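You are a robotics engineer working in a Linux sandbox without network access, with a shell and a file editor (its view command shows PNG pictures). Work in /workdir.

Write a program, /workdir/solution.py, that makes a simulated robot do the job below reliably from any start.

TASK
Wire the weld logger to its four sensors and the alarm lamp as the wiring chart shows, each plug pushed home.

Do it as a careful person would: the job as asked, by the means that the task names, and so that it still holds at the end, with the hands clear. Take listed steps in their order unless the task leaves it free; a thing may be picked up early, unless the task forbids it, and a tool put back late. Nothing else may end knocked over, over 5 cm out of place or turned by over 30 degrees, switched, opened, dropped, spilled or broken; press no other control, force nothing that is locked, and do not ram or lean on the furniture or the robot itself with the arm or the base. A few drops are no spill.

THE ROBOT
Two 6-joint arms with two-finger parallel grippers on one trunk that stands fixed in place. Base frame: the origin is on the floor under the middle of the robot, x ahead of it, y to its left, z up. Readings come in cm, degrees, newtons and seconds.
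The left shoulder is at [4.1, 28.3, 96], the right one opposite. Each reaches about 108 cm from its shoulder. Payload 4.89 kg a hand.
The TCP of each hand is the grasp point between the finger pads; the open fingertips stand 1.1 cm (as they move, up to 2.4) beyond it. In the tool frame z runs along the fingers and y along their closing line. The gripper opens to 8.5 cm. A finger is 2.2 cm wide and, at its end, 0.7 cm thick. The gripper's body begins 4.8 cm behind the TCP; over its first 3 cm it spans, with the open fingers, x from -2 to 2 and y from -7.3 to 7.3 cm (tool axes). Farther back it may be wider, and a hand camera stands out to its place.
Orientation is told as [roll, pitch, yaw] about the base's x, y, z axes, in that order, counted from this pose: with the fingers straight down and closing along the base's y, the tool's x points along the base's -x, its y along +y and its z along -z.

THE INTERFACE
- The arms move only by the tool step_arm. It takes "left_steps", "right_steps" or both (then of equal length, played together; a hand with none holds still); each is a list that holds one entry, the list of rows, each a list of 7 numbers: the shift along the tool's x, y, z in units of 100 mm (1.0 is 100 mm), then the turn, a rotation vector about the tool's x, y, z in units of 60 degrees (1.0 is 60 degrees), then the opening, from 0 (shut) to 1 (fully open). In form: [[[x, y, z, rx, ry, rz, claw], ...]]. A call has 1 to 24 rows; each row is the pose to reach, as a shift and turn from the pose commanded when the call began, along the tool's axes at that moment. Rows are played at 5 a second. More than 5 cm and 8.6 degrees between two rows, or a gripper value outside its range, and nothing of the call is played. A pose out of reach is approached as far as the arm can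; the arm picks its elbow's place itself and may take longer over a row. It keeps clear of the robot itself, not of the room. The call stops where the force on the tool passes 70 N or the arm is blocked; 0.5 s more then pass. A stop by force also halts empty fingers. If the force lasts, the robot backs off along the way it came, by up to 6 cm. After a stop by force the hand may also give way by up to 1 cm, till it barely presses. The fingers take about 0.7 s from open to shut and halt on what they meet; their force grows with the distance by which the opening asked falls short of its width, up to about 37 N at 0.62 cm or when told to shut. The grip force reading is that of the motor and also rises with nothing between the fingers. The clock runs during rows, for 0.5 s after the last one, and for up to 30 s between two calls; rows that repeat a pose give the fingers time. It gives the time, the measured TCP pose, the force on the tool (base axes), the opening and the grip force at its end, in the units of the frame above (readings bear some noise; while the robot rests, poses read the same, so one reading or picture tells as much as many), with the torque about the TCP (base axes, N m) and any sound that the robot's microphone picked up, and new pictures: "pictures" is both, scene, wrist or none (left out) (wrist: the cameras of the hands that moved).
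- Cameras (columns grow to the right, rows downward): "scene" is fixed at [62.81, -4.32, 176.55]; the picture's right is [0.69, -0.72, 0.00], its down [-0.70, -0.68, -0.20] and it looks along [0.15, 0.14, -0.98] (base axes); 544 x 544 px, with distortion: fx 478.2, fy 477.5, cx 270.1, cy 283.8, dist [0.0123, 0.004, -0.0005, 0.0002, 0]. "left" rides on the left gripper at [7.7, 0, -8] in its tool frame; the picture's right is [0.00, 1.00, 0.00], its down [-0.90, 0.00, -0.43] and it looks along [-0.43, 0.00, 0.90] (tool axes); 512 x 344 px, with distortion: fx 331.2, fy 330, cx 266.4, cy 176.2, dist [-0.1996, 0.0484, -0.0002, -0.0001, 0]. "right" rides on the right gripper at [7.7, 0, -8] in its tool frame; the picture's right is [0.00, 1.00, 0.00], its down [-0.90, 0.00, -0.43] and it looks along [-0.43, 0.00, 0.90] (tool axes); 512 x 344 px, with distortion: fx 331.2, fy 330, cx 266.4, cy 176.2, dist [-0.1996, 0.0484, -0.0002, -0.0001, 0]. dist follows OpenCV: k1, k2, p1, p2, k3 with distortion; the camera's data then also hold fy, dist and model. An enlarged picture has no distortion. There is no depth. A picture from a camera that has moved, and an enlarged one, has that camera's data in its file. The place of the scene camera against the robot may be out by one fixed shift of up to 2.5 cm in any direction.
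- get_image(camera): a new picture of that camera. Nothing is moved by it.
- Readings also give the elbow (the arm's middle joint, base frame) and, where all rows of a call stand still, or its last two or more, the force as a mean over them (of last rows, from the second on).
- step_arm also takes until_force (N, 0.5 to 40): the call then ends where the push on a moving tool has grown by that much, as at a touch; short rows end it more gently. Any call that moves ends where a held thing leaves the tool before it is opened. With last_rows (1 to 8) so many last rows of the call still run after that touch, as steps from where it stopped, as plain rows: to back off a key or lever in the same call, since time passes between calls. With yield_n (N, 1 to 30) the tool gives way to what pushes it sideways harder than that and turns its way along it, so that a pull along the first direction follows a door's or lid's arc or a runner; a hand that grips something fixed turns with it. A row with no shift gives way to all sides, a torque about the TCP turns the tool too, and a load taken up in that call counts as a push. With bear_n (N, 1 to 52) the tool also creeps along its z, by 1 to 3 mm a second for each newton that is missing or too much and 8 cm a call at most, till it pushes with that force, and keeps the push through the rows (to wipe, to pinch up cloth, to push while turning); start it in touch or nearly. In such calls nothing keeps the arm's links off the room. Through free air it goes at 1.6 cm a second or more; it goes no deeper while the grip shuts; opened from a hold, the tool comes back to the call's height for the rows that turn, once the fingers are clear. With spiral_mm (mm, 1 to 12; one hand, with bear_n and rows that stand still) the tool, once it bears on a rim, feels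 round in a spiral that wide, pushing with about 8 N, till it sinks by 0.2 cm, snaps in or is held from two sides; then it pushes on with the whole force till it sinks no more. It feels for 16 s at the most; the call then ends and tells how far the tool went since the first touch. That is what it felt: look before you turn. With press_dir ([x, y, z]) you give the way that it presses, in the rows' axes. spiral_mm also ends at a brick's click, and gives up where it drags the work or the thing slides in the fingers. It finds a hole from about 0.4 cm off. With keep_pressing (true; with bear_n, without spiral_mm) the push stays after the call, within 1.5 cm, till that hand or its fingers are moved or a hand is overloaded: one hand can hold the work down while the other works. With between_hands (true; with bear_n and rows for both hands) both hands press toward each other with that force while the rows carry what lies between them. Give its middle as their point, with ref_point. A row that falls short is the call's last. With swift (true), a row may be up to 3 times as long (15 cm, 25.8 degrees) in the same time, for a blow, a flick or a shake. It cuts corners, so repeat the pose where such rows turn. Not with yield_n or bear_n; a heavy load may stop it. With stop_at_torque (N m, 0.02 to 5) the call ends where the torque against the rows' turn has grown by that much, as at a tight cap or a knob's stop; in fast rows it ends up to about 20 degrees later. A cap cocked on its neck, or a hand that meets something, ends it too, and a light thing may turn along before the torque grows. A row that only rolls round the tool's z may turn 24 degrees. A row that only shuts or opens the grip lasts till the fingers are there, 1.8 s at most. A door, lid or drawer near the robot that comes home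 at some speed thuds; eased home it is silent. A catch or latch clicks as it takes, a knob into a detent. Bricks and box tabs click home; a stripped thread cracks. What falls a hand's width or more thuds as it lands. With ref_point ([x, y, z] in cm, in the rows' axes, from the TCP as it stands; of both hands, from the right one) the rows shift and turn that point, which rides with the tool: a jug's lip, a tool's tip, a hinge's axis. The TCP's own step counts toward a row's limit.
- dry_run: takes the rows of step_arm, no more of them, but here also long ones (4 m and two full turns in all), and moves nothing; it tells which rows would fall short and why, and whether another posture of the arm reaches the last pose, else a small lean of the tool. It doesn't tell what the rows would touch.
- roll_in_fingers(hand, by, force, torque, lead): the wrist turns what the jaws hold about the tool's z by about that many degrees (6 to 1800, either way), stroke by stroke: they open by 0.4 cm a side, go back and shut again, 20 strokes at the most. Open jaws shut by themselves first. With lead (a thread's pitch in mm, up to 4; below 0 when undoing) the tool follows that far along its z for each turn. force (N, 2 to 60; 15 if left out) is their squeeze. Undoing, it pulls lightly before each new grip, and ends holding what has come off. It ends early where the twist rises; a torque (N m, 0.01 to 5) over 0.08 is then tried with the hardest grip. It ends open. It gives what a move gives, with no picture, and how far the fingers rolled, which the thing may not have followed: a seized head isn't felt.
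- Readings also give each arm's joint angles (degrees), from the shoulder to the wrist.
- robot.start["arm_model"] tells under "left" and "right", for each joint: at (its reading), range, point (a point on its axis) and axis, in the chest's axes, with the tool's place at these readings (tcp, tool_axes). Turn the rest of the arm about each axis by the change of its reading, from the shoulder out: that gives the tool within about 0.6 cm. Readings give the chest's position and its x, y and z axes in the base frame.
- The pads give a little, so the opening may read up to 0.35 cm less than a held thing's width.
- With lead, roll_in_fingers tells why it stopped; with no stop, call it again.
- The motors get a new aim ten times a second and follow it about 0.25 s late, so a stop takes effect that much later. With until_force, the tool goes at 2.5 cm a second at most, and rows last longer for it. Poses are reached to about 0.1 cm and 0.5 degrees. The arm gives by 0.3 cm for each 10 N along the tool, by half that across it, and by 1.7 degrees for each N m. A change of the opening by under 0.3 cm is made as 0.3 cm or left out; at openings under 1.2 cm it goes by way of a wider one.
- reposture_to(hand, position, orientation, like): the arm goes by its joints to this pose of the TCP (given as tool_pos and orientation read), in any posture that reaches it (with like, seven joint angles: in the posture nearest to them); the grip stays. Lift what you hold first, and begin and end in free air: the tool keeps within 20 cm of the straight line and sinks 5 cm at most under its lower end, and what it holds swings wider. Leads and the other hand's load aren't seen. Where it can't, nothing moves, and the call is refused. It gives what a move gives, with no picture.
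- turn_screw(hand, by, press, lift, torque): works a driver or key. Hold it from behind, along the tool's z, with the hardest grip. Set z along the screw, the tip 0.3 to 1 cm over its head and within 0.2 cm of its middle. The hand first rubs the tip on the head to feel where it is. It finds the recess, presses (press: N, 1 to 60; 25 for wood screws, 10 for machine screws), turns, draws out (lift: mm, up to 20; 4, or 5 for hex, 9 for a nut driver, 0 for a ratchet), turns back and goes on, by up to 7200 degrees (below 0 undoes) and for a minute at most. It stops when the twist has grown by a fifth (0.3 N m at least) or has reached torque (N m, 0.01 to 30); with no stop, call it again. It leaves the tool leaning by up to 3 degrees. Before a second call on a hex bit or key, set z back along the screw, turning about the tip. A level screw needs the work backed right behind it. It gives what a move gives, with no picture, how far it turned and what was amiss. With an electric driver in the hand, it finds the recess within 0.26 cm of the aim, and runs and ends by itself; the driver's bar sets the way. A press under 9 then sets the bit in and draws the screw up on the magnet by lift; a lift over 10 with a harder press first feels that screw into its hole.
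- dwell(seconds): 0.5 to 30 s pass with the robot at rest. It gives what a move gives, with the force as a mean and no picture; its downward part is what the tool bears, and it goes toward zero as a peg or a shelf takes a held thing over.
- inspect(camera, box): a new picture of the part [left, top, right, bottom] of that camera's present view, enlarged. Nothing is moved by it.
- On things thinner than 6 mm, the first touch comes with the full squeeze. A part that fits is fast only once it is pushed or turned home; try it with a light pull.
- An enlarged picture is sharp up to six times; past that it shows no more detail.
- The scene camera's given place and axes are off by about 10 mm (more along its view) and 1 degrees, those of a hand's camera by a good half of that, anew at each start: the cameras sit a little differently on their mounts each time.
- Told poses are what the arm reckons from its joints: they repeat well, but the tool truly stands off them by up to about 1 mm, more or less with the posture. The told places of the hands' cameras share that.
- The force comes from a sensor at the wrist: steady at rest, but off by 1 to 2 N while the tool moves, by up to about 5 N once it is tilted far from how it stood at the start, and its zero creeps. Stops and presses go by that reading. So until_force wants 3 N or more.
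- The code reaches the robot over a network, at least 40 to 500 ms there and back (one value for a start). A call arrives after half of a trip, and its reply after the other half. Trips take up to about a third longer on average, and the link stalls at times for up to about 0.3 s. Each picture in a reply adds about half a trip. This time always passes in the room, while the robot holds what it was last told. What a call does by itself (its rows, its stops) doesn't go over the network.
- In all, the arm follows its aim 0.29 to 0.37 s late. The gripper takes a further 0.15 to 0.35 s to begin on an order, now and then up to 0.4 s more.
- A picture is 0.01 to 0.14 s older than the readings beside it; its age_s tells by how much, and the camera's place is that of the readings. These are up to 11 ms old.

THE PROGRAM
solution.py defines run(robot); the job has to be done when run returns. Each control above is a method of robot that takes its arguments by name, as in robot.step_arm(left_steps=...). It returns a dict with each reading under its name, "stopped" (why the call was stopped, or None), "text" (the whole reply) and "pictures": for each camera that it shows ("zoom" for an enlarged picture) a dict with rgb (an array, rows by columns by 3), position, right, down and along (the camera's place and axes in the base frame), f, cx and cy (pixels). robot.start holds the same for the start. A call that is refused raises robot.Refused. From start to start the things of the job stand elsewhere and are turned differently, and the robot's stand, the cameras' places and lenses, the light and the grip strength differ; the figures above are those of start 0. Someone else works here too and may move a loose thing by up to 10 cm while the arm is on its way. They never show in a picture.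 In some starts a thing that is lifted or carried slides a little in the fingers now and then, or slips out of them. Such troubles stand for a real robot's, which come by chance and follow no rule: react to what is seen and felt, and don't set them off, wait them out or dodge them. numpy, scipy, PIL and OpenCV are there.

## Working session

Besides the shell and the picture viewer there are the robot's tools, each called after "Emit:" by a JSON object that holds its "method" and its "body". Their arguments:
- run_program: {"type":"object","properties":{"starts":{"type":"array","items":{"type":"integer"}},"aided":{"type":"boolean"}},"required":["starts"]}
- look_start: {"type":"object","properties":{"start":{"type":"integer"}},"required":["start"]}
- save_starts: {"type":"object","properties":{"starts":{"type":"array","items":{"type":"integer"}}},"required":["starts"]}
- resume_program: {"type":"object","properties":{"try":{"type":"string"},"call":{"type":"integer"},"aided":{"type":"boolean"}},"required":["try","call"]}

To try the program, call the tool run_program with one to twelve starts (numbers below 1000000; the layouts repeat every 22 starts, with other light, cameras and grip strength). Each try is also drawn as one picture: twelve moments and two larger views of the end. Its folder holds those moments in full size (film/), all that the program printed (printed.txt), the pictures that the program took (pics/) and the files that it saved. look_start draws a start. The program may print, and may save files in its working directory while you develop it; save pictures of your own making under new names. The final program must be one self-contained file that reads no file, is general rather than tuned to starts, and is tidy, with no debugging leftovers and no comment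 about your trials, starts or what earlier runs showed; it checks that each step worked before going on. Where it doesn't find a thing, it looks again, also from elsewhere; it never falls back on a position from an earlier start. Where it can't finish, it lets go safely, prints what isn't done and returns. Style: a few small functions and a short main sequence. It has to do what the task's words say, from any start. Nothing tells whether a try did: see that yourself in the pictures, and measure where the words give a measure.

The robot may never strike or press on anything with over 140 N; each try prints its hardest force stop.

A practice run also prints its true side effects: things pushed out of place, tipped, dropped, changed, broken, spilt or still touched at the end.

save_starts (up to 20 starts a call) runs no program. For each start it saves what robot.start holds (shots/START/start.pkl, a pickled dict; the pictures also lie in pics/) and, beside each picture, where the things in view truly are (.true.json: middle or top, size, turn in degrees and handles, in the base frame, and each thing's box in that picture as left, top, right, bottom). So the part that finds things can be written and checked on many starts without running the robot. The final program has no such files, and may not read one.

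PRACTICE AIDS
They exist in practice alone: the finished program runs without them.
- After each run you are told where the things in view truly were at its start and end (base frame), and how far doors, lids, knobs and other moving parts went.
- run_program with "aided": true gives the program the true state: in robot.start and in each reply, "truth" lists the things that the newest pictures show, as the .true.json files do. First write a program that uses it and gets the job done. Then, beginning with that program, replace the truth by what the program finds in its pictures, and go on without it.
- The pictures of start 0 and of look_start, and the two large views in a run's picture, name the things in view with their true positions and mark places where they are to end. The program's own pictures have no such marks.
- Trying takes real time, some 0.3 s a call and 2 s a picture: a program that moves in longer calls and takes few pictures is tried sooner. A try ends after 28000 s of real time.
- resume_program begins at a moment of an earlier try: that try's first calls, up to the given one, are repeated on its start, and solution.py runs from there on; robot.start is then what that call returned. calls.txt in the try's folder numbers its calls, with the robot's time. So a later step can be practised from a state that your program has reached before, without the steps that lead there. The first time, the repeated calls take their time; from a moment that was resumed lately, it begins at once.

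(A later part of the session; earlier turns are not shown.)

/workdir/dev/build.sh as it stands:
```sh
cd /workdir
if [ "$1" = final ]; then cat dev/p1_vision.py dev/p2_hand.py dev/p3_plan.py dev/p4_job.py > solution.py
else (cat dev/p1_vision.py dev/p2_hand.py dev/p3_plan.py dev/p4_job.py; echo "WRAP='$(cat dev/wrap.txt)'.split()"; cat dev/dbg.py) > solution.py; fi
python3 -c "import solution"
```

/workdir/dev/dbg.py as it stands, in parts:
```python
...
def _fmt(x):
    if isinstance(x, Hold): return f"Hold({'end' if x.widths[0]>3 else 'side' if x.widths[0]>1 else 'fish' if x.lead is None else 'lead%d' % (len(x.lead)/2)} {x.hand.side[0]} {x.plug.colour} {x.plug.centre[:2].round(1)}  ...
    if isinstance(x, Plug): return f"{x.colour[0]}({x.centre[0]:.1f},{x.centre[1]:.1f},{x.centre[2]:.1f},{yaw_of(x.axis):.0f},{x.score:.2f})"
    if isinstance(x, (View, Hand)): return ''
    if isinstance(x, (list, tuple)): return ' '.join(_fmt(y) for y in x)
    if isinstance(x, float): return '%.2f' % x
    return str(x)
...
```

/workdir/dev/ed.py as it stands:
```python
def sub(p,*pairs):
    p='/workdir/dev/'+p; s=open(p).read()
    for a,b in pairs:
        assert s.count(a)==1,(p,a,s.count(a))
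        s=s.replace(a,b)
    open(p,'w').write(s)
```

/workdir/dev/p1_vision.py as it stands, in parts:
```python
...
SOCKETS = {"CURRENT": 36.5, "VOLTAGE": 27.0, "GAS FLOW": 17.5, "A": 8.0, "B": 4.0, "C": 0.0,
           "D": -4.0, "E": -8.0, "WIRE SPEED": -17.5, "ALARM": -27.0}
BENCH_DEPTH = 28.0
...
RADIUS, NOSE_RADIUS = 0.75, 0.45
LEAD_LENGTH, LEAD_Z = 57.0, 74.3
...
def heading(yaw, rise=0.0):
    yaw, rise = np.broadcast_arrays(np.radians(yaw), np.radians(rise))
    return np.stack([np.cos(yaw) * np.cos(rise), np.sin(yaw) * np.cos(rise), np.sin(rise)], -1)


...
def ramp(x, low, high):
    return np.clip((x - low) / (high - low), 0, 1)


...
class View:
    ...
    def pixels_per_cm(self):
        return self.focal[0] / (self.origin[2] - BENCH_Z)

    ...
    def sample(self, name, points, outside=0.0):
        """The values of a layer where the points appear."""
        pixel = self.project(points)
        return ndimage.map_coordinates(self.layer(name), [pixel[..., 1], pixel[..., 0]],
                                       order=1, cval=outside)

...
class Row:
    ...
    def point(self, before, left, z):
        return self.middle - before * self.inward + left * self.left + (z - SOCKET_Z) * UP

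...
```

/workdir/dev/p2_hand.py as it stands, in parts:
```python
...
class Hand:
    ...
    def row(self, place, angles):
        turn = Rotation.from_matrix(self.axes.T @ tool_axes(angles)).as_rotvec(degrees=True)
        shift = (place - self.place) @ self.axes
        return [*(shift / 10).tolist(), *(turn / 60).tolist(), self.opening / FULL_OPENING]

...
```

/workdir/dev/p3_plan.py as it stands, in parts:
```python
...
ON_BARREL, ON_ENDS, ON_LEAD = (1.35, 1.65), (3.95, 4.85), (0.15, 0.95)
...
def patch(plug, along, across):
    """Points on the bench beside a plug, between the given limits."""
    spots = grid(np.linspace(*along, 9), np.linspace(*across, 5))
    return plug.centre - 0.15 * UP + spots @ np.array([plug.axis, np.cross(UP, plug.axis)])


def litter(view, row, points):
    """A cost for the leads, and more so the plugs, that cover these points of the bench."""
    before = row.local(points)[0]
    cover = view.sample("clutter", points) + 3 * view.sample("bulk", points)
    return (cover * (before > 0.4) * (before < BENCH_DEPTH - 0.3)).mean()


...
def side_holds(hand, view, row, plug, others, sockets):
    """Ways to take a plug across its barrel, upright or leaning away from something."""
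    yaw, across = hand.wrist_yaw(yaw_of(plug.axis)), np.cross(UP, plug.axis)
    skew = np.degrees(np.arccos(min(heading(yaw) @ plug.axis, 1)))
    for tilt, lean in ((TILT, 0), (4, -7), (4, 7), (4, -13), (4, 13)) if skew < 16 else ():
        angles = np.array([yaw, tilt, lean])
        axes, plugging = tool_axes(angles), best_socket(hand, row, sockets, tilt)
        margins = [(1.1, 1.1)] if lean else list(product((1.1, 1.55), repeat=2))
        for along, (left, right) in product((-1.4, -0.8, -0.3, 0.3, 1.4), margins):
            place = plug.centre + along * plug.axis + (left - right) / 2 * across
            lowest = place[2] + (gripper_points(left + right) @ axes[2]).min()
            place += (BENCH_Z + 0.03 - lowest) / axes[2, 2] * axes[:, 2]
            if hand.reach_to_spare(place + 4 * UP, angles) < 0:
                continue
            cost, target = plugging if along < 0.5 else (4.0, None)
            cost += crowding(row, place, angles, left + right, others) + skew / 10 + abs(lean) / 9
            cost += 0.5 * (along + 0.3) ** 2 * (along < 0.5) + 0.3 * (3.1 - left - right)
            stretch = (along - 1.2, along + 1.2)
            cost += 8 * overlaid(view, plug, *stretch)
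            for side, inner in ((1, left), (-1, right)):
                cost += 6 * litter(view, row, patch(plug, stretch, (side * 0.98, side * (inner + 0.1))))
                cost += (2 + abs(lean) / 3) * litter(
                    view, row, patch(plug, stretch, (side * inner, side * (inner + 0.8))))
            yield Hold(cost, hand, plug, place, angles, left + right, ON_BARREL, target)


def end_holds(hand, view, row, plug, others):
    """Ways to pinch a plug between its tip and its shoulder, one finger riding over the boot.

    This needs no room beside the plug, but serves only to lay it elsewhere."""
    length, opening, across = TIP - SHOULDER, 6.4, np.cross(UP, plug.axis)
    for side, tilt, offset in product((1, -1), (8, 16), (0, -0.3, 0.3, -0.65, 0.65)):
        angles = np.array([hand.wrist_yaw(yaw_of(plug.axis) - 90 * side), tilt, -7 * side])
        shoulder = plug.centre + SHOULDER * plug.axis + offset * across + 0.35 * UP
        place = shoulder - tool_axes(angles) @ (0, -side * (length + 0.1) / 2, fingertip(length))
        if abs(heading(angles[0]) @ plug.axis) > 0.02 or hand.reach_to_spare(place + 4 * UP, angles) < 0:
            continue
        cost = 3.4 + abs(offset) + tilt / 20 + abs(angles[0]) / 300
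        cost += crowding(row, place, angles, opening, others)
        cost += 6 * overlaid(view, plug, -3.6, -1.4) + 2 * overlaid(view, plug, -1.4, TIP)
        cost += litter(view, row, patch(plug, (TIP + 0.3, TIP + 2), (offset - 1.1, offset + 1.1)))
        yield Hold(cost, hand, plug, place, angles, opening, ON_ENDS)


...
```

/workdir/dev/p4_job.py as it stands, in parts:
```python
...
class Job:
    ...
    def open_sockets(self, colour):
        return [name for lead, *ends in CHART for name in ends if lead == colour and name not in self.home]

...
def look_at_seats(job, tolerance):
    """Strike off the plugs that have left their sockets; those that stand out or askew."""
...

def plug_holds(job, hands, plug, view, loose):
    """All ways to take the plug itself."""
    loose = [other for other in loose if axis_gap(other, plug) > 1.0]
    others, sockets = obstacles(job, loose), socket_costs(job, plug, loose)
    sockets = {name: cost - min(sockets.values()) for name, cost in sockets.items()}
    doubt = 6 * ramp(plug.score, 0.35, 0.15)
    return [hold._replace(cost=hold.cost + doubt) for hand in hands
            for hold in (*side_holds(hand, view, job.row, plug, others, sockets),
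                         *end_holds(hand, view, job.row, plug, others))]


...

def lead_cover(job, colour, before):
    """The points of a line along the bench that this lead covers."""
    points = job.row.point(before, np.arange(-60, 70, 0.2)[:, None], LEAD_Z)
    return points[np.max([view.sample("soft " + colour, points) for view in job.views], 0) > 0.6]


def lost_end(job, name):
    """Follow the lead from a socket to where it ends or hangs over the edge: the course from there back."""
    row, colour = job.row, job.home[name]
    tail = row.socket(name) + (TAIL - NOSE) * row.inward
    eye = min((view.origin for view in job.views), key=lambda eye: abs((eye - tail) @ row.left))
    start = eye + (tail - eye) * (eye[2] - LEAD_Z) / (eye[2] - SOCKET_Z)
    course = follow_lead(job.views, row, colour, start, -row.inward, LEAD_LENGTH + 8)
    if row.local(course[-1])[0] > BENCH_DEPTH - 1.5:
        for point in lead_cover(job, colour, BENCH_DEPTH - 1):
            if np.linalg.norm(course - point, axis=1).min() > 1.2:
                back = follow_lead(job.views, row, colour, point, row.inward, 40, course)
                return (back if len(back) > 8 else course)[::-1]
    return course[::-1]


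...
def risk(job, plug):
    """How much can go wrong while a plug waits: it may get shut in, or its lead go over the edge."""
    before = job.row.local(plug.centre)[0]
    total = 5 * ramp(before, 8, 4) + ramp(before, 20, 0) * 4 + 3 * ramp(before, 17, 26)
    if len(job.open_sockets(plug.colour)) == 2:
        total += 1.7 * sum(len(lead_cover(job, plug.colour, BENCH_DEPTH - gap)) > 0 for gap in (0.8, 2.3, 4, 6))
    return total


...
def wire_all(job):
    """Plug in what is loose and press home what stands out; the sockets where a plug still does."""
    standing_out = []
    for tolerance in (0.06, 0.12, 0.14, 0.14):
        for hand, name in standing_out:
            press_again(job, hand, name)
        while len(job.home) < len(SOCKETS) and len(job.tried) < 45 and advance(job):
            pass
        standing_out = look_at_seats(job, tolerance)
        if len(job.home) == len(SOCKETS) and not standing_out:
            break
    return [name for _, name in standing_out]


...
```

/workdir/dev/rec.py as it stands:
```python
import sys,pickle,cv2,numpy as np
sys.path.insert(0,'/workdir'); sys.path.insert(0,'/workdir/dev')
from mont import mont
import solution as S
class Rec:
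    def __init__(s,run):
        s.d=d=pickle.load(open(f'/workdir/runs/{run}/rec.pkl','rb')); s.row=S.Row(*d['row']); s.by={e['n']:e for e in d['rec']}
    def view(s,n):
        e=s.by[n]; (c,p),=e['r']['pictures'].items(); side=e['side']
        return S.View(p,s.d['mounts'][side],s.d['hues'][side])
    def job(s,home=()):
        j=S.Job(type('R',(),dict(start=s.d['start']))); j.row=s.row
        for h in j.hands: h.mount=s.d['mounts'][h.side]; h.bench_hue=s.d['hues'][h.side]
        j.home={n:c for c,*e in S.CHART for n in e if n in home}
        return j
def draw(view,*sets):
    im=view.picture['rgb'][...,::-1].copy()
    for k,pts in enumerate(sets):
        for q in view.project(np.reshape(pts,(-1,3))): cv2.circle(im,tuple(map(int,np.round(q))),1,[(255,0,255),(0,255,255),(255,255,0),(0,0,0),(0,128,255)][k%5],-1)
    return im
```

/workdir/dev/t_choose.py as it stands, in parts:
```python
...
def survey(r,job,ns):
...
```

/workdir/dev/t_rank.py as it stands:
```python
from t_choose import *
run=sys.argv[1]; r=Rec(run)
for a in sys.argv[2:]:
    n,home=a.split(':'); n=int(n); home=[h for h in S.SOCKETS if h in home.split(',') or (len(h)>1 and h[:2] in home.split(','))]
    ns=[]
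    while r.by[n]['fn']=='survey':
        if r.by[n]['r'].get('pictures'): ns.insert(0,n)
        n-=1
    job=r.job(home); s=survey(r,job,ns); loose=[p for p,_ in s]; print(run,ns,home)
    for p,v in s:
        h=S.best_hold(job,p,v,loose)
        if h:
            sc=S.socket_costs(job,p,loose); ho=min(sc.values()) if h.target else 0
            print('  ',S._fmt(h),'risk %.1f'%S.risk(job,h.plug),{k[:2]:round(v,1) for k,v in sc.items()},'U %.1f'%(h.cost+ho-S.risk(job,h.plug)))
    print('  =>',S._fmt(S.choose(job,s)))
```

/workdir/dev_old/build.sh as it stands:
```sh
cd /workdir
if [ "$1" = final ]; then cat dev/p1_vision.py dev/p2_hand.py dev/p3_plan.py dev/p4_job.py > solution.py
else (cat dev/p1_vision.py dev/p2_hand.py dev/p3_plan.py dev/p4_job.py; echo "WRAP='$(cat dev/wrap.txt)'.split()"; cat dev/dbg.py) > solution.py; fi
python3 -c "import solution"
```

```bash
cd /workdir/dev; cat > t_comp.py <<'E'
from t_choose import *
import glob,os,re
r=Rec('020_start50'); job=r.job(()); s=survey(r,job,[25,26])
for p,v in s:
    st=np.arange(-2.6,2.9,0.3); pts=p.centre+0.7*S.UP+st[:,None]*p.axis
    print(S._fmt(p))
    for c,_,_ in S.CHART:
        x=v.sample(c,pts)
        if c!=p.colour and x.max()>.05: print('   ',c,x.round(2))
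    print('   litter',[round(S.litter(v,job.row,S.patch(p,(-1.5,.9),(sd*.98,sd*1.65))),2) for sd in (1,-1)], [round(S.litter(v,job.row,S.patch(p,(-1.5,.9),(sd*1.55,sd*2.35))),2) for sd in (1,-1)])
E
python3 t_comp.py
```

```text
g(83.9,13.4,74.8,-71,0.58)
    white [0.   0.   0.   0.   0.   0.   0.   0.   0.   0.   0.   0.   0.01 0.19 0.39 0.02 0.   0.   0.  ]
   litter [np.float32(0.27), np.float32(0.01)] [np.float32(0.0), np.float32(0.0)]
g(79.7,9.7,74.8,-64,0.49)
    white [0.   0.   0.   0.   0.   0.   0.   0.   0.   0.   0.   0.   0.1  0.7  0.59 0.21 0.04 0.04 0.  ]
   litter [np.float32(0.03), np.float32(0.0)] [np.float32(0.0), np.float32(0.0)]
r(71.0,-2.2,74.8,-90,0.50)
    white [0.   0.   0.   0.   0.   0.   0.   0.   0.   0.   0.   0.   0.   0.44 1.   0.89 0.48 0.68 0.59]
   litter [np.float32(0.0), np.float32(0.0)] [np.float32(0.0), np.float32(0.0)]
r(75.0,-1.4,74.8,-92,0.45)
    white [0.   0.   0.   0.   0.   0.   0.   0.   0.   0.   0.   0.   0.   0.6  1.   0.72 0.37 0.59 0.56]
   litter [np.float32(0.02), np.float32(0.0)] [np.float32(0.0), np.float32(0.0)]
b(67.7,8.3,74.8,-54,0.70)
    white [0.   0.   0.   0.   0.   0.   0.   0.   0.   0.   0.   0.   0.49 0.82 0.79 0.65 0.58 0.33 0.  ]
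   litter [np.float32(0.28), np.float32(0.3)] [np.float32(0.0), np.float32(0.0)]
b(64.2,5.7,74.8,-52,0.69)
    white [0.   0.   0.   0.   0.   0.   0.   0.   0.   0.   0.   0.   0.3  0.61 0.56 0.61 0.6  0.33 0.  ]
   litter [np.float32(0.32), np.float32(0.35)] [np.float32(0.0), np.float32(0.0)]
w(75.8,-13.2,74.8,74,0.72)
   litter [np.float32(0.01), np.float32(0.29)] [np.float32(0.0), np.float32(0.0)]
w(79.5,-14.3,74.8,68,0.70)
   litter [np.float32(0.02), np.float32(0.31)] [np.float32(0.0), np.float32(0.0)]
y(68.2,-16.6,74.8,74,0.55)
    white [0.   0.   0.   0.   0.   0.   0.   0.   0.   0.   0.   0.   0.05 1.   1.   0.52 0.19 0.22 0.02]
   litter [np.float32(0.0), np.float32(0.0)] [np.float32(0.0), np.float32(0.0)]
y(64.3,-15.4,74.8,83,0.54)
    white [0.   0.   0.   0.   0.   0.   0.   0.   0.   0.   0.   0.   0.24 1.   1.   0.95 0.75 0.66 0.02]
   litter [np.float32(0.0), np.float32(0.0)] [np.float32(0.0), np.float32(0.0)]
```

```bash
cd /workdir/dev; python3 - <<'E'
from ed import sub
sub('p3_plan.py',
 ("(0, -0.3, 0.3, -0.65, 0.65)","(0, -0.3, 0.3)"),
 ("""    skew = np.degrees(np.arccos(min(heading(yaw) @ plug.axis, 1)))
""","""    skew = np.degrees(np.arccos(min(heading(yaw) @ plug.axis, 1)))
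    blurred_rim = RADIUS + 3.4 / view.pixels_per_cm()
"""),
 ("(side * 0.98, side * (inner + 0.1))","(side * blurred_rim, side * (inner + 0.1))"),
)
sub('p4_job.py',
 ("""def plug_holds(job, hands, plug, view, loose):""","""def lead_cover(job, colour, before):
    \"\"\"The points of a line along the bench that this lead covers.\"\"\"
    points = job.row.point(before, np.arange(-60, 70, 0.2)[:, None], LEAD_Z)
    return points[np.max([view.sample("soft " + colour, points) for view in job.views], 0) > 0.6]


def overhang(job, plug):
    \"\"\"From 0 to 1, how far a lead that is plugged in nowhere has gone over the bench's edge.\"\"\"
    at_edge = lead_cover(job, plug.colour, BENCH_DEPTH - 0.8)
    on_bench = np.linalg.norm(at_edge - plug.centre, axis=1).min(initial=LEAD_LENGTH)
    return ramp(on_bench, 28, 12) * (len(job.open_sockets(plug.colour)) == 2)


def plug_holds(job, hands, plug, view, loose):"""),
 ("""    doubt = 6 * ramp(plug.score, 0.35, 0.15)
    return [hold._replace(cost=hold.cost + doubt) for hand in hands
""","""    doubt, slip = 6 * ramp(plug.score, 0.35, 0.15), 5 * overhang(job, plug)
    return [hold._replace(cost=hold.cost + doubt + slip * (hold.widths == ON_ENDS)) for hand in hands
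"""),
 ('''def lead_cover(job, colour, before):
    """The points of a line along the bench that this lead covers."""
    points = job.row.point(before, np.arange(-60, 70, 0.2)[:, None], LEAD_Z)
    return points[np.max([view.sample("soft " + colour, points) for view in job.views], 0) > 0.6]


def lost_end''','def lost_end'),
 ("+ 3 * ramp(before, 17, 26)\n","+ 3 * ramp(before, 17, 26) + 9 * overhang(job, plug)\n"),
 ("""        standing_out = look_at_seats(job, tolerance)
        if len(job.home) == len(SOCKETS) and not standing_out:
""","""        plugged_in = len(job.home)
        standing_out = look_at_seats(job, tolerance)
        if len(job.home) == plugged_in and not standing_out:
"""),
)
E
sh build.sh; python3 t_rank.py 020_start50 26: 69:WI,A | sed 's/np.float64//g' | cut -c1-170;  for r in 020_start77 020_start60 020_start63 020_start86 019_start30; do python3 t_rank.py $r 26: | tail -1; done
```

```text
020_start50 [25, 26] []
   Hold(lead9 l green [83.9 13.4] sc0.58 ang[-65.   0.   0.] w2.0 s-11.8 z76.32 -> None c5.2) risk 8.6 {'GA': (11.5), 'A': (11.1)} U -3.4
   Hold(side l green [79.7  9.7] sc0.49 ang[-64.  12.   0.] w3.1 s-0.7 z76.51 -> A c0.0) risk 5.0 {'GA': (10.6), 'A': (10.1)} U 5.2
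   Hold(side l red [71.  -2.2] sc0.50 ang[-90.  12.   0.] w3.1 s-0.7 z76.51 -> CURRENT c0.0) risk 1.0 {'CU': (0.0), 'B': (2.8)} U -1.0
   Hold(side l red [75.  -1.4] sc0.45 ang[-92.  12.   0.] w3.1 s-0.7 z76.51 -> CURRENT c0.0) risk 1.8 {'CU': (0.0), 'B': (3.0)} U -1.8
   Hold(side l blue [67.7  8.3] sc0.70 ang[-54.  12.   0.] w3.1 s-0.7 z76.51 -> VOLTAGE c0.0) risk 16.6 {'VO': (2.4), 'D': (10.4)} U -14.1
   Hold(side l blue [64.2  5.7] sc0.69 ang[-52.  12.   0.] w3.1 s-0.7 z76.51 -> VOLTAGE c0.1) risk 17.4 {'VO': (2.4), 'D': (10.4)} U -14.9
   Hold(side r white [ 75.8 -13.2] sc0.72 ang[74. 12.  0.] w2.7 s-0.7 z76.55 -> ALARM c0.4) risk 2.0 {'AL': (0.0), 'C': (6.3)} U -1.6
   Hold(side r white [ 79.5 -14.3] sc0.70 ang[68. 12.  0.] w2.7 s-0.7 z76.55 -> ALARM c0.3) risk 4.7 {'AL': (0.0), 'C': (6.5)} U -4.4
   Hold(side r yellow [ 68.2 -16.6] sc0.55 ang[74. 12.  0.] w3.1 s-1.2 z76.51 -> WIRE SPEED c0.1) risk 11.7 {'WI': (4.4), 'E': (7.9)} U -7.1
   Hold(side r yellow [ 64.3 -15.4] sc0.54 ang[83. 12.  0.] w2.7 s-0.7 z76.55 -> WIRE SPEED c0.1) risk 12.7 {'WI': (4.4), 'E': (7.7)} U -8.2
  => Hold(side l blue [64.2  5.7] sc0.69 ang[-52.  12.   0.] w3.1 s-0.7 z76.51 -> VOLTAGE c0.1)
020_start50 [68, 69] ['A', 'WIRE SPEED']
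   Hold(side l green [83. 12.] sc0.51 ang[ 8. 12.  0.] w3.1 s-0.7 z76.51 -> GAS FLOW c0.0) risk 8.4 {'GA': (5.2)} U -3.2
   Hold(side l red [71.  -2.1] sc0.48 ang[-91.  12.   0.] w3.1 s-0.7 z76.51 -> CURRENT c0.0) risk 1.0 {'CU': (0.0), 'B': (1.8)} U -1.0
   Hold(side l red [75.  -1.5] sc0.45 ang[-93.  12.   0.] w3.1 s-0.7 z76.51 -> CURRENT c0.0) risk 1.8 {'CU': (0.0), 'B': (2.0)} U -1.8
   Hold(side l blue [64.5  7.4] sc0.69 ang[-32.   4. -13.] w2.2 s1.3 z76.81 -> None c8.8) risk 17.3 {'VO': (0.5), 'D': (10.2)} U -8.5
   Hold(side l blue [63.1  5.1] sc0.68 ang[-46.   4.  13.] w2.2 s1.3 z76.81 -> None c6.7) risk 17.8 {'VO': (0.5), 'D': (10.5)} U -11.0
   Hold(side r white [ 75.8 -13.1] sc0.71 ang[74. 12.  0.] w2.7 s-0.7 z76.55 -> ALARM c0.4) risk 3.7 {'AL': (0.0), 'C': (6.4)} U -3.3
   Hold(side r white [ 79.5 -14.4] sc0.69 ang[68. 12.  0.] w2.7 s-0.7 z76.55 -> ALARM c0.2) risk 6.3 {'AL': (0.0), 'C': (6.7)} U -6.1
   Hold(side r yellow [ 71.2 -11.2] sc0.50 ang[86. 12.  0.] w3.1 s-0.7 z76.51 -> E c0.0) risk 1.1 {'E': (5.7)} U 4.6
  => Hold(side l blue [63.1  5.1] sc0.68 ang[-46.   4.  13.] w2.2 s1.3 z76.81 -> None c6.7)
  => Hold(side l blue [67.4 -3.4] sc0.74 ang[-63.  12.   0.] w2.7 s-0.7 z76.55 -> VOLTAGE c0.1)
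  => Hold(side r yellow [ 62.  -12.9] sc0.49 ang[59. 12.  0.] w3.1 s-0.7 z76.51 -> WIRE SPEED c0.0)
  => Hold(side r yellow [ 64.1 -17.1] sc0.62 ang[56. 12.  0.] w3.1 s-0.7 z76.51 -> E c0.0)
  => Hold(side l red [64.9 -0. ] sc0.50 ang[-69.  12.   0.] w3.1 s-0.7 z76.51 -> CURRENT c0.0)
  => Hold(side r yellow [62.  -1.1] sc0.51 ang[74. 12.  0.] w3.1 s-0.7 z76.51 -> WIRE SPEED c0.0)
```

Emit:
{"method": "run_program", "body": {"starts": [72,44,48,31,32,34,35,36,37,39,43,99]}}

```text
start 72: the program ran to its end; ended at 556 s after 206 calls; force stops 0; side effects: none; picture: runs/021_start72/film.png
truly, at the start (base frame, cm): red lead middle [73.4, 14.4, 74.3]; red plug middle [71.1, -2.4, 74.7], turned 40.0 degrees; red plug middle [75.1, -1.6, 74.7], turned 21.0 degrees; blue lead middle [57.4, 20.4, 72.3]; blue plug middle [64.3, 5.7, 74.8], turned -142.0 degrees; blue plug middle [67.7, 8.2, 74.7], turned -143.0 degrees; green lead middle [74.8, 26.4, 74.4]; green plug middle [79.7, 9.8, 74.8], turned -147.0 degrees; green plug middle [83.9, 13.4, 74.7], turned 22.0 degrees; yellow lead middle [62.0, -31.9, 74.3]; yellow plug middle [64.4, -15.4, 74.7], turned 6.0 degrees; yellow plug middle [68.3, -16.6, 74.7], turned -10.0 degrees; white lead middle [72.1, -29.1, 74.3]; white plug middle [76.0, -13.1, 74.7], turned 156.0 degrees; white plug middle [79.7, -14.3, 74.7], turned 14.0 degrees
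truly, at the end (base frame, cm): red lead middle [72.4, 12.4, 76.8]; red plug middle [84.2, -0.5, 77.6], turned 97.0 degrees; red plug middle [84.2, 32.0, 77.6], turned 94.0 degrees; blue lead middle [72.2, 9.5, 76.5]; blue plug middle [84.2, 22.5, 77.6], turned -90.0 degrees; blue plug middle [84.2, -8.5, 77.6], turned -90.0 degrees; green lead middle [71.9, 14.5, 76.9]; green plug middle [84.2, 13.0, 77.6], turned -91.0 degrees; green plug middle [84.2, 3.5, 77.6], turned 91.0 degrees; yellow lead middle [69.1, -20.0, 75.3]; yellow plug middle [84.2, -22.0, 77.6], turned -79.0 degrees; yellow plug middle [84.2, -12.5, 77.6], turned 87.0 degrees; white lead middle [69.5, -17.6, 75.5]; white plug middle [84.2, -4.5, 77.6], turned 71.0 degrees; white plug middle [84.2, -31.5, 77.6], turned 90.0 degrees
home 10 calls 206

start 44: the program ran to its end; ended at 802 s after 313 calls; force stops 0; side effects: none; picture: runs/021_start44/film.png
truly, at the start (base frame, cm): red lead middle [69.3, 17.2, 74.3]; red plug middle [68.7, 0.6, 74.7], turned 17.0 degrees; red plug middle [72.6, 1.0, 74.7], turned 18.0 degrees; blue lead middle [73.8, 30.1, 74.4]; blue plug middle [69.0, 14.4, 74.7], turned 164.0 degrees; blue plug middle [73.6, 13.2, 74.8], turned -151.0 degrees; green lead middle [76.8, 19.2, 74.4]; green plug middle [78.6, 2.6, 74.7], turned -172.0 degrees; green plug middle [82.4, 3.6, 74.7], turned -169.0 degrees; yellow lead middle [66.8, -25.2, 74.3]; yellow plug middle [66.3, -8.6, 74.7], turned 5.0 degrees; yellow plug middle [70.3, -9.0, 74.7], turned 59.0 degrees; white lead middle [81.6, -33.9, 74.3]; white plug middle [78.9, -17.5, 74.7], turned 37.0 degrees; white plug middle [82.9, -17.4, 74.7], turned 18.0 degrees
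truly, at the end (base frame, cm): red lead middle [73.9, 14.2, 76.2]; red plug middle [84.2, 32.0, 77.6], turned -98.0 degrees; red plug middle [84.2, -0.5, 77.6], turned 91.0 degrees; blue lead middle [72.2, 7.9, 76.1]; blue plug middle [84.2, 22.5, 77.6], turned 92.0 degrees; blue plug middle [84.2, -8.5, 77.6], turned -96.0 degrees; green lead middle [69.1, 9.7, 75.4]; green plug middle [84.2, 13.0, 77.6], turned 92.0 degrees; green plug middle [84.2, 3.5, 77.6], turned -89.0 degrees; yellow lead middle [72.3, -10.2, 75.6]; yellow plug middle [84.2, -22.0, 77.6], turned -88.0 degrees; yellow plug middle [84.2, -12.5, 77.6], turned 82.0 degrees; white lead middle [71.0, -18.1, 75.4]; white plug middle [84.2, -31.5, 77.6], turned 85.0 degrees; white plug middle [84.2, -4.5, 77.6], turned -25.0 degrees
home 10 calls 313

start 48: the program ran to its end; ended at 818 s after 334 calls; force stops 0; side effects: none; picture: runs/021_start48/film.png
truly, at the start (base frame, cm): red lead middle [69.2, 19.7, 74.3]; red plug middle [66.8, 3.3, 74.7], turned 80.0 degrees; red plug middle [70.8, 3.2, 74.7], turned 162.0 degrees; blue lead middle [83.6, 8.1, 74.4]; blue plug middle [77.4, -6.3, 74.7], turned -1.0 degrees; blue plug middle [81.2, -8.9, 74.7], turned -16.0 degrees; green lead middle [86.0, 18.6, 74.4]; green plug middle [83.4, 1.9, 74.7], turned 175.0 degrees; green plug middle [89.7, 2.3, 74.7], turned 169.0 degrees; yellow lead middle [78.0, -44.2, 74.5]; yellow plug middle [69.3, -30.2, 74.7], turned -144.0 degrees; yellow plug middle [74.3, -28.4, 74.7], turned -162.0 degrees; white lead middle [85.4, -36.7, 74.3]; white plug middle [79.1, -21.5, 74.7], turned -163.0 degrees; white plug middle [83.2, -20.1, 74.7], turned 30.0 degrees
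truly, at the end (base frame, cm): red lead middle [77.0, 5.7, 75.8]; red plug middle [89.2, 22.0, 77.6], turned 114.0 degrees; red plug middle [89.2, -10.5, 77.6], turned 25.0 degrees; blue lead middle [83.2, 2.4, 75.6]; blue plug middle [89.2, 12.5, 77.6], turned -132.0 degrees; blue plug middle [89.2, -18.5, 77.7], turned 62.0 degrees; green lead middle [76.6, 4.9, 75.2]; green plug middle [89.2, 3.0, 77.6], turned -150.0 degrees; green plug middle [89.2, -6.5, 77.5], turned 104.0 degrees; yellow lead middle [73.8, -28.7, 75.9]; yellow plug middle [89.2, -32.0, 77.6], turned -111.0 degrees; yellow plug middle [89.2, -22.5, 77.5], turned -92.0 degrees; white lead middle [81.2, -30.8, 76.9]; white plug middle [89.2, -14.5, 77.6], turned -87.0 degrees; white plug middle [89.2, -41.5, 77.6], turned -71.0 degrees
home 10 calls 334

start 31: the program ran to its end; ended at 666 s after 284 calls; force stops 0; side effects: none; picture: runs/021_start31/film.png
truly, at the start (base frame, cm): red lead middle [67.0, 25.7, 74.4]; red plug middle [61.4, 9.9, 74.8], turned 176.0 degrees; red plug middle [65.8, 9.3, 74.8], turned 176.0 degrees; blue lead middle [69.7, 13.7, 74.4]; blue plug middle [76.3, -1.5, 74.7], turned -149.0 degrees; blue plug middle [79.7, 0.5, 74.7], turned -150.0 degrees; green lead middle [70.4, 15.0, 74.5]; green plug middle [66.7, -0.9, 74.7], turned 58.0 degrees; green plug middle [70.1, 1.1, 74.7], turned 48.0 degrees; yellow lead middle [63.2, -26.0, 74.3]; yellow plug middle [63.6, -9.4, 74.7], turned 12.0 degrees; yellow plug middle [67.6, -9.9, 74.7], turned 152.0 degrees; white lead middle [70.3, -29.2, 74.3]; white plug middle [74.3, -13.0, 74.7], turned -11.0 degrees; white plug middle [78.0, -14.5, 74.7], turned -14.0 degrees
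truly, at the end (base frame, cm): red lead middle [72.4, 15.7, 75.6]; red plug middle [84.2, 32.0, 77.6], turned -92.0 degrees; red plug middle [84.2, -0.5, 77.6], turned 95.0 degrees; blue lead middle [74.0, 8.9, 76.2]; blue plug middle [84.2, -8.5, 77.6], turned 95.0 degrees; blue plug middle [84.2, 22.5, 77.6], turned 91.0 degrees; green lead middle [71.7, 13.0, 75.7]; green plug middle [84.2, 13.0, 77.6], turned 97.0 degrees; green plug middle [84.2, 3.5, 77.6], turned -98.0 degrees; yellow lead middle [68.7, -18.4, 75.2]; yellow plug middle [84.2, -22.0, 77.5], turned -66.0 degrees; yellow plug middle [84.2, -12.5, 77.6], turned -89.0 degrees; white lead middle [71.9, -18.4, 75.8]; white plug middle [84.2, -4.5, 77.6], turned -76.0 degrees; white plug middle [84.2, -31.5, 77.6], turned -67.0 degrees
home 10 calls 284

start 32: the program ran to its end; ended at 620 s after 252 calls; force stops 0; side effects: none; picture: runs/021_start32/film.png
truly, at the start (base frame, cm): red lead middle [67.4, 20.0, 74.3]; red plug middle [64.5, 5.3, 74.7], turned -6.0 degrees; red plug middle [68.0, 3.3, 74.7], turned 133.0 degrees; blue lead middle [72.1, 31.7, 74.4]; blue plug middle [70.0, 14.4, 74.7], turned 4.0 degrees; blue plug middle [72.6, 16.3, 74.7], turned 169.0 degrees; green lead middle [73.3, 21.3, 74.8]; green plug middle [75.0, 7.4, 74.7], turned 170.0 degrees; green plug middle [78.5, 4.4, 74.7], turned 16.0 degrees; yellow lead middle [59.6, -21.8, 74.1]; yellow plug middle [61.2, -5.3, 74.7], turned -13.0 degrees; yellow plug middle [65.1, -6.2, 74.7], turned -13.0 degrees; white lead middle [82.3, -21.3, 74.3]; white plug middle [76.4, -6.7, 74.7], turned 59.0 degrees; white plug middle [79.8, -4.7, 74.7], turned 38.0 degrees
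truly, at the end (base frame, cm): red lead middle [74.5, 20.6, 75.9]; red plug middle [84.2, 37.0, 77.6], turned -102.0 degrees; red plug middle [84.2, 4.5, 77.6], turned -105.0 degrees; blue lead middle [71.8, 12.3, 75.5]; blue plug middle [84.2, 27.5, 77.6], turned -90.0 degrees; blue plug middle [84.2, -3.5, 77.6], turned 73.0 degrees; green lead middle [68.9, 13.8, 75.4]; green plug middle [84.2, 8.5, 77.5], turned 81.0 degrees; green plug middle [84.2, 18.0, 77.6], turned 89.0 degrees; yellow lead middle [68.6, -13.5, 75.6]; yellow plug middle [84.2, -17.0, 77.6], turned -89.0 degrees; yellow plug middle [84.2, -7.5, 77.7], turned -104.0 degrees; white lead middle [78.5, -12.6, 76.1]; white plug middle [84.2, 0.5, 77.6], turned -17.0 degrees; white plug middle [84.2, -26.5, 77.6], turned 90.0 degrees
home 10 calls 252

start 34: the program ran to its end; ended at 675 s after 245 calls; force stops 0; side effects: none; picture: runs/021_start34/film.png
truly, at the start (base frame, cm): red lead middle [62.2, 18.8, 74.3]; red plug middle [62.0, 2.2, 74.7], turned 21.0 degrees; red plug middle [66.0, 2.6, 74.7], turned 24.0 degrees; blue lead middle [65.5, 31.3, 74.3]; blue plug middle [69.1, 15.1, 74.7], turned 23.0 degrees; blue plug middle [72.8, 16.4, 74.7], turned 92.0 degrees; green lead middle [80.6, 23.2, 74.3]; green plug middle [79.5, 7.1, 74.7], turned 5.0 degrees; green plug middle [83.5, 6.6, 74.7], turned 1.0 degrees; yellow lead middle [67.7, -29.3, 74.3]; yellow plug middle [66.3, -12.8, 74.7], turned 8.0 degrees; yellow plug middle [70.3, -12.9, 74.7], turned 62.0 degrees; white lead middle [81.1, -27.7, 74.3]; white plug middle [75.7, -12.0, 74.7], turned 47.0 degrees; white plug middle [79.6, -11.2, 74.7], turned 28.0 degrees
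truly, at the end (base frame, cm): red lead middle [71.4, 15.5, 76.9]; red plug middle [84.2, 32.0, 77.6], turned -147.0 degrees; red plug middle [84.2, -0.5, 77.6], turned 90.0 degrees; blue lead middle [69.9, 6.8, 75.6]; blue plug middle [84.2, -8.5, 77.6], turned 94.0 degrees; blue plug middle [84.2, 22.5, 77.6], turned 102.0 degrees; green lead middle [69.0, 10.8, 75.3]; green plug middle [84.2, 13.0, 77.6], turned 91.0 degrees; green plug middle [84.2, 3.5, 77.6], turned 90.0 degrees; yellow lead middle [68.6, -18.6, 75.4]; yellow plug middle [84.2, -22.0, 77.6], turned 86.0 degrees; yellow plug middle [84.2, -12.5, 77.6], turned -68.0 degrees; white lead middle [77.9, -20.9, 76.9]; white plug middle [84.2, -31.5, 77.6], turned -85.0 degrees; white plug middle [84.2, -4.5, 77.6], turned 77.0 degrees
home 10 calls 245

start 35: the program ran to its end; ended at 694 s after 268 calls; force stops 0; side effects: none; picture: runs/021_start35/film.png
truly, at the start (base frame, cm): red lead middle [63.3, 18.9, 74.4]; red plug middle [70.1, 4.2, 74.7], turned -163.0 degrees; red plug middle [73.5, 6.3, 74.7], turned -155.0 degrees; blue lead middle [65.0, 30.1, 74.3]; blue plug middle [64.5, 13.5, 74.7], turned 25.0 degrees; blue plug middle [68.5, 13.9, 74.7], turned 156.0 degrees; green lead middle [83.3, 33.2, 74.3]; green plug middle [78.5, 18.3, 74.7], turned -17.0 degrees; green plug middle [82.0, 16.4, 74.7], turned -18.0 degrees; yellow lead middle [73.6, -7.8, 74.3]; yellow plug middle [78.8, 7.2, 74.7], turned -7.0 degrees; yellow plug middle [82.7, 6.3, 74.7], turned 9.0 degrees; white lead middle [78.6, -23.6, 74.3]; white plug middle [76.7, -7.1, 74.7], turned 151.0 degrees; white plug middle [80.7, -7.1, 74.7], turned 20.0 degrees
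truly, at the end (base frame, cm): red lead middle [70.0, 19.9, 75.7]; red plug middle [84.2, 4.5, 77.6], turned -108.0 degrees; red plug middle [84.2, 37.0, 77.6], turned -94.0 degrees; blue lead middle [71.8, 12.2, 75.9]; blue plug middle [84.2, 27.5, 77.6], turned 93.0 degrees; blue plug middle [84.2, -3.5, 77.6], turned -116.0 degrees; green lead middle [72.1, 20.3, 75.2]; green plug middle [84.2, 18.0, 77.6], turned -147.0 degrees; green plug middle [84.2, 8.5, 77.6], turned 92.0 degrees; yellow lead middle [69.5, -10.8, 75.5]; yellow plug middle [84.2, -7.5, 77.6], turned -45.0 degrees; yellow plug middle [84.2, -17.0, 77.6], turned 90.0 degrees; white lead middle [69.7, -13.9, 75.6]; white plug middle [84.2, 0.5, 77.6], turned -88.0 degrees; white plug middle [84.2, -26.5, 77.6], turned 86.0 degrees
home 10 calls 268

start 36: the program ran to its end; ended at 671 s after 285 calls; force stops 0; side effects: none; picture: runs/021_start36/film.png
truly, at the start (base frame, cm): red lead middle [63.4, 20.2, 74.3]; red plug middle [61.2, 3.9, 74.7], turned 133.0 degrees; red plug middle [67.6, 3.9, 74.7], turned -168.0 degrees; blue lead middle [65.3, 10.3, 74.4]; blue plug middle [65.8, -6.3, 74.7], turned -170.0 degrees; blue plug middle [69.8, -5.6, 74.7], turned -175.0 degrees; green lead middle [79.1, 26.9, 74.3]; green plug middle [77.4, 10.4, 74.7], turned 40.0 degrees; green plug middle [81.4, 10.5, 74.7], turned 16.0 degrees; yellow lead middle [61.6, -31.0, 74.3]; yellow plug middle [65.2, -14.8, 74.7], turned -18.0 degrees; yellow plug middle [68.9, -16.1, 74.7], turned -18.0 degrees; white lead middle [79.5, -42.7, 74.3]; white plug middle [79.6, -26.1, 74.7], turned 28.0 degrees; white plug middle [83.6, -26.6, 74.7], turned 9.0 degrees
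truly, at the end (base frame, cm): red lead middle [72.3, 10.5, 75.4]; red plug middle [84.2, 27.0, 77.6], turned 163.0 degrees; red plug middle [84.2, -5.5, 77.6], turned -102.0 degrees; blue lead middle [73.8, 2.2, 76.2]; blue plug middle [84.2, -13.4, 77.6], turned 96.0 degrees; blue plug middle [84.2, 17.5, 77.6], turned 96.0 degrees; green lead middle [68.2, 4.8, 75.2]; green plug middle [84.2, -1.5, 77.6], turned 102.0 degrees; green plug middle [84.2, 8.0, 77.6], turned 92.0 degrees; yellow lead middle [74.6, -14.2, 75.8]; yellow plug middle [84.2, -17.5, 77.6], turned -82.0 degrees; yellow plug middle [84.2, -27.0, 77.6], turned -86.0 degrees; white lead middle [71.1, -23.1, 75.4]; white plug middle [84.2, -36.5, 77.6], turned 82.0 degrees; white plug middle [84.2, -9.5, 77.6], turned -87.0 degrees
home 10 calls 285

start 37: the program ran to its end; ended at 1173 s after 482 calls; force stops 1, the hardest at 70 N; side effects: none; picture: runs/021_start37/film.png
truly, at the start (base frame, cm): red lead middle [78.6, 5.4, 74.4]; red plug middle [74.4, -10.4, 74.7], turned 32.0 degrees; red plug middle [78.3, -10.7, 74.7], turned 152.0 degrees; blue lead middle [67.1, 13.1, 74.3]; blue plug middle [67.2, -3.5, 74.7], turned 20.0 degrees; blue plug middle [71.2, -3.0, 74.7], turned 44.0 degrees; green lead middle [81.4, 12.5, 74.4]; green plug middle [79.9, -2.6, 74.7], turned 35.0 degrees; green plug middle [83.6, -4.0, 74.7], turned -9.0 degrees; yellow lead middle [70.2, -32.5, 74.3]; yellow plug middle [63.3, -17.4, 74.7], turned 28.0 degrees; yellow plug middle [67.1, -16.2, 74.7], turned 82.0 degrees; white lead middle [78.8, -37.7, 74.3]; white plug middle [74.1, -21.7, 74.7], turned 44.0 degrees; white plug middle [78.0, -21.1, 74.7], turned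 25.0 degrees
truly, at the end (base frame, cm): red lead middle [76.3, 8.8, 75.3]; red plug middle [84.2, -10.5, 77.6], turned 164.0 degrees; red plug middle [84.2, 22.0, 77.6], turned -91.0 degrees; blue lead middle [70.5, -0.7, 75.3]; blue plug middle [84.2, -18.5, 77.6], turned -93.0 degrees; blue plug middle [84.2, 12.6, 77.6], turned 86.0 degrees; green lead middle [78.4, 5.9, 76.4]; green plug middle [84.2, 3.0, 77.6], turned -90.0 degrees; green plug middle [84.2, -6.5, 77.6], turned 89.0 degrees; yellow lead middle [70.1, -31.7, 75.3]; yellow plug middle [84.2, -32.0, 77.6], turned -84.0 degrees; yellow plug middle [84.2, -22.5, 77.6], turned 85.0 degrees; white lead middle [76.3, -32.1, 75.5]; white plug middle [84.2, -14.5, 77.6], turned -90.0 degrees; white plug middle [84.2, -41.5, 77.6], turned -90.0 degrees
home 10 calls 482

start 39: the program ran to its end; ended at 720 s after 309 calls; force stops 0; side effects: none; picture: runs/021_start39/film.png
truly, at the start (base frame, cm): red lead middle [65.1, 39.2, 74.4]; red plug middle [61.3, 22.9, 74.8], turned 172.0 degrees; red plug middle [65.3, 22.7, 74.7], turned 175.0 degrees; blue lead middle [66.1, 27.8, 74.3]; blue plug middle [62.7, 11.4, 74.7], turned 36.0 degrees; blue plug middle [66.7, 11.3, 74.7], turned 107.0 degrees; green lead middle [73.9, 31.4, 74.3]; green plug middle [75.8, 14.9, 74.7], turned 156.0 degrees; green plug middle [79.6, 15.8, 74.7], turned 142.0 degrees; yellow lead middle [68.0, -25.5, 74.3]; yellow plug middle [65.4, -9.1, 74.7], turned 14.0 degrees; yellow plug middle [69.4, -9.0, 74.7], turned 66.0 degrees; white lead middle [72.5, -10.0, 74.3]; white plug middle [72.5, 6.8, 74.7], turned -2.0 degrees; white plug middle [76.2, 5.2, 74.7], turned -16.0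 degrees
truly, at the end (base frame, cm): red lead middle [74.5, 25.6, 76.7]; red plug middle [84.2, 9.5, 77.6], turned 96.0 degrees; red plug middle [84.2, 42.0, 77.6], turned -96.0 degrees; blue lead middle [70.5, 18.6, 75.7]; blue plug middle [84.2, 32.5, 77.6], turned -108.0 degrees; blue plug middle [84.2, 1.5, 77.6], turned 89.0 degrees; green lead middle [68.2, 18.6, 75.2]; green plug middle [84.2, 13.5, 77.6], turned -92.0 degrees; green plug middle [84.2, 23.0, 77.6], turned -98.0 degrees; yellow lead middle [71.9, -0.4, 75.8]; yellow plug middle [84.2, -12.0, 77.6], turned 88.0 degrees; yellow plug middle [84.2, -2.5, 77.6], turned -74.0 degrees; white lead middle [69.4, -9.3, 75.5]; white plug middle [84.2, 5.5, 77.6], turned -85.0 degrees; white plug middle [84.2, -21.5, 77.6], turned -87.0 degrees
home 10 calls 309

start 43: the program ran to its end; ended at 770 s after 334 calls; force stops 1, the hardest at 70 N; side effects: none; picture: runs/021_start43/film.png
truly, at the start (base frame, cm): red lead middle [60.4, 14.5, 74.0]; red plug middle [66.4, -1.0, 74.7], turned -152.0 degrees; red plug middle [69.9, 0.9, 74.7], turned -152.0 degrees; blue lead middle [75.3, 30.0, 74.3]; blue plug middle [69.1, 14.6, 74.7], turned -2.0 degrees; blue plug middle [73.0, 13.5, 74.7], turned 22.0 degrees; green lead middle [81.6, 15.6, 74.3]; green plug middle [77.3, 0.2, 74.7], turned 8.0 degrees; green plug middle [81.1, -1.0, 74.7], turned -13.0 degrees; yellow lead middle [67.5, -33.6, 74.3]; yellow plug middle [63.7, -17.5, 74.7], turned 16.0 degrees; yellow plug middle [67.7, -17.0, 74.7], turned 71.0 degrees; white lead middle [80.8, -36.2, 74.3]; white plug middle [79.9, -20.3, 74.7], turned 34.0 degrees; white plug middle [83.8, -19.6, 74.7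], turned 17.0 degrees
truly, at the end (base frame, cm): red lead middle [73.5, 15.4, 76.1]; red plug middle [84.2, 32.0, 77.6], turned -91.0 degrees; red plug middle [84.2, -0.5, 77.6], turned 94.0 degrees; blue lead middle [69.9, 7.3, 75.3]; blue plug middle [84.2, -8.5, 77.6], turned 90.0 degrees; blue plug middle [84.2, 22.5, 77.6], turned 126.0 degrees; green lead middle [68.3, 5.7, 75.4]; green plug middle [84.2, 3.5, 77.5], turned 115.0 degrees; green plug middle [84.2, 13.0, 77.6], turned 91.0 degrees; yellow lead middle [68.6, -17.9, 75.4]; yellow plug middle [84.2, -22.0, 77.7], turned -121.0 degrees; yellow plug middle [84.2, -12.5, 77.6], turned 83.0 degrees; white lead middle [69.3, -17.3, 75.7]; white plug middle [84.2, -4.5, 77.6], turned -67.0 degrees; white plug middle [84.2, -31.5, 77.6], turned 109.0 degrees
home 10 calls 334

start 99: the program ran to its end; ended at 794 s after 271 calls; force stops 0; side effects: none; picture: runs/021_start99/film.png
truly, at the start (base frame, cm): red lead middle [63.8, 21.8, 73.0]; red plug middle [65.9, 5.5, 74.8], turned -160.0 degrees; red plug middle [70.2, 6.9, 74.7], turned -161.0 degrees; blue lead middle [61.2, 9.6, 70.2]; blue plug middle [67.5, -3.5, 74.8], turned 26.0 degrees; blue plug middle [70.8, -1.2, 74.9], turned 172.0 degrees; green lead middle [81.3, 5.0, 74.3]; green plug middle [77.5, -11.2, 74.7], turned 33.0 degrees; green plug middle [81.5, -11.6, 74.7], turned 9.0 degrees; yellow lead middle [71.9, -46.2, 74.3]; yellow plug middle [72.2, -29.6, 74.7], turned 2.0 degrees; yellow plug middle [76.1, -30.2, 74.7], turned 57.0 degrees; white lead middle [80.2, -37.9, 74.3]; white plug middle [81.1, -21.3, 74.7], turned 25.0 degrees; white plug middle [85.1, -22.0, 74.7], turned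 6.0 degrees
truly, at the end (base frame, cm): red lead middle [77.5, 5.8, 75.7]; red plug middle [89.2, 22.0, 77.6], turned -90.0 degrees; red plug middle [89.2, -10.5, 77.6], turned 96.0 degrees; blue lead middle [79.6, -3.9, 76.5]; blue plug middle [89.2, 12.5, 77.6], turned 90.0 degrees; blue plug middle [89.2, -18.5, 77.6], turned -89.0 degrees; green lead middle [75.4, -2.2, 76.0]; green plug middle [89.2, 3.0, 77.6], turned -82.0 degrees; green plug middle [89.2, -6.5, 77.6], turned 107.0 degrees; yellow lead middle [73.8, -28.0, 75.5]; yellow plug middle [89.2, -32.0, 77.6], turned 54.0 degrees; yellow plug middle [89.2, -22.5, 77.6], turned -90.0 degrees; white lead middle [74.4, -27.9, 75.4]; white plug middle [89.2, -14.5, 77.6], turned -76.0 degrees; white plug middle [89.2, -41.5, 77.6], turned -87.0 degrees
home 10 calls 271
```

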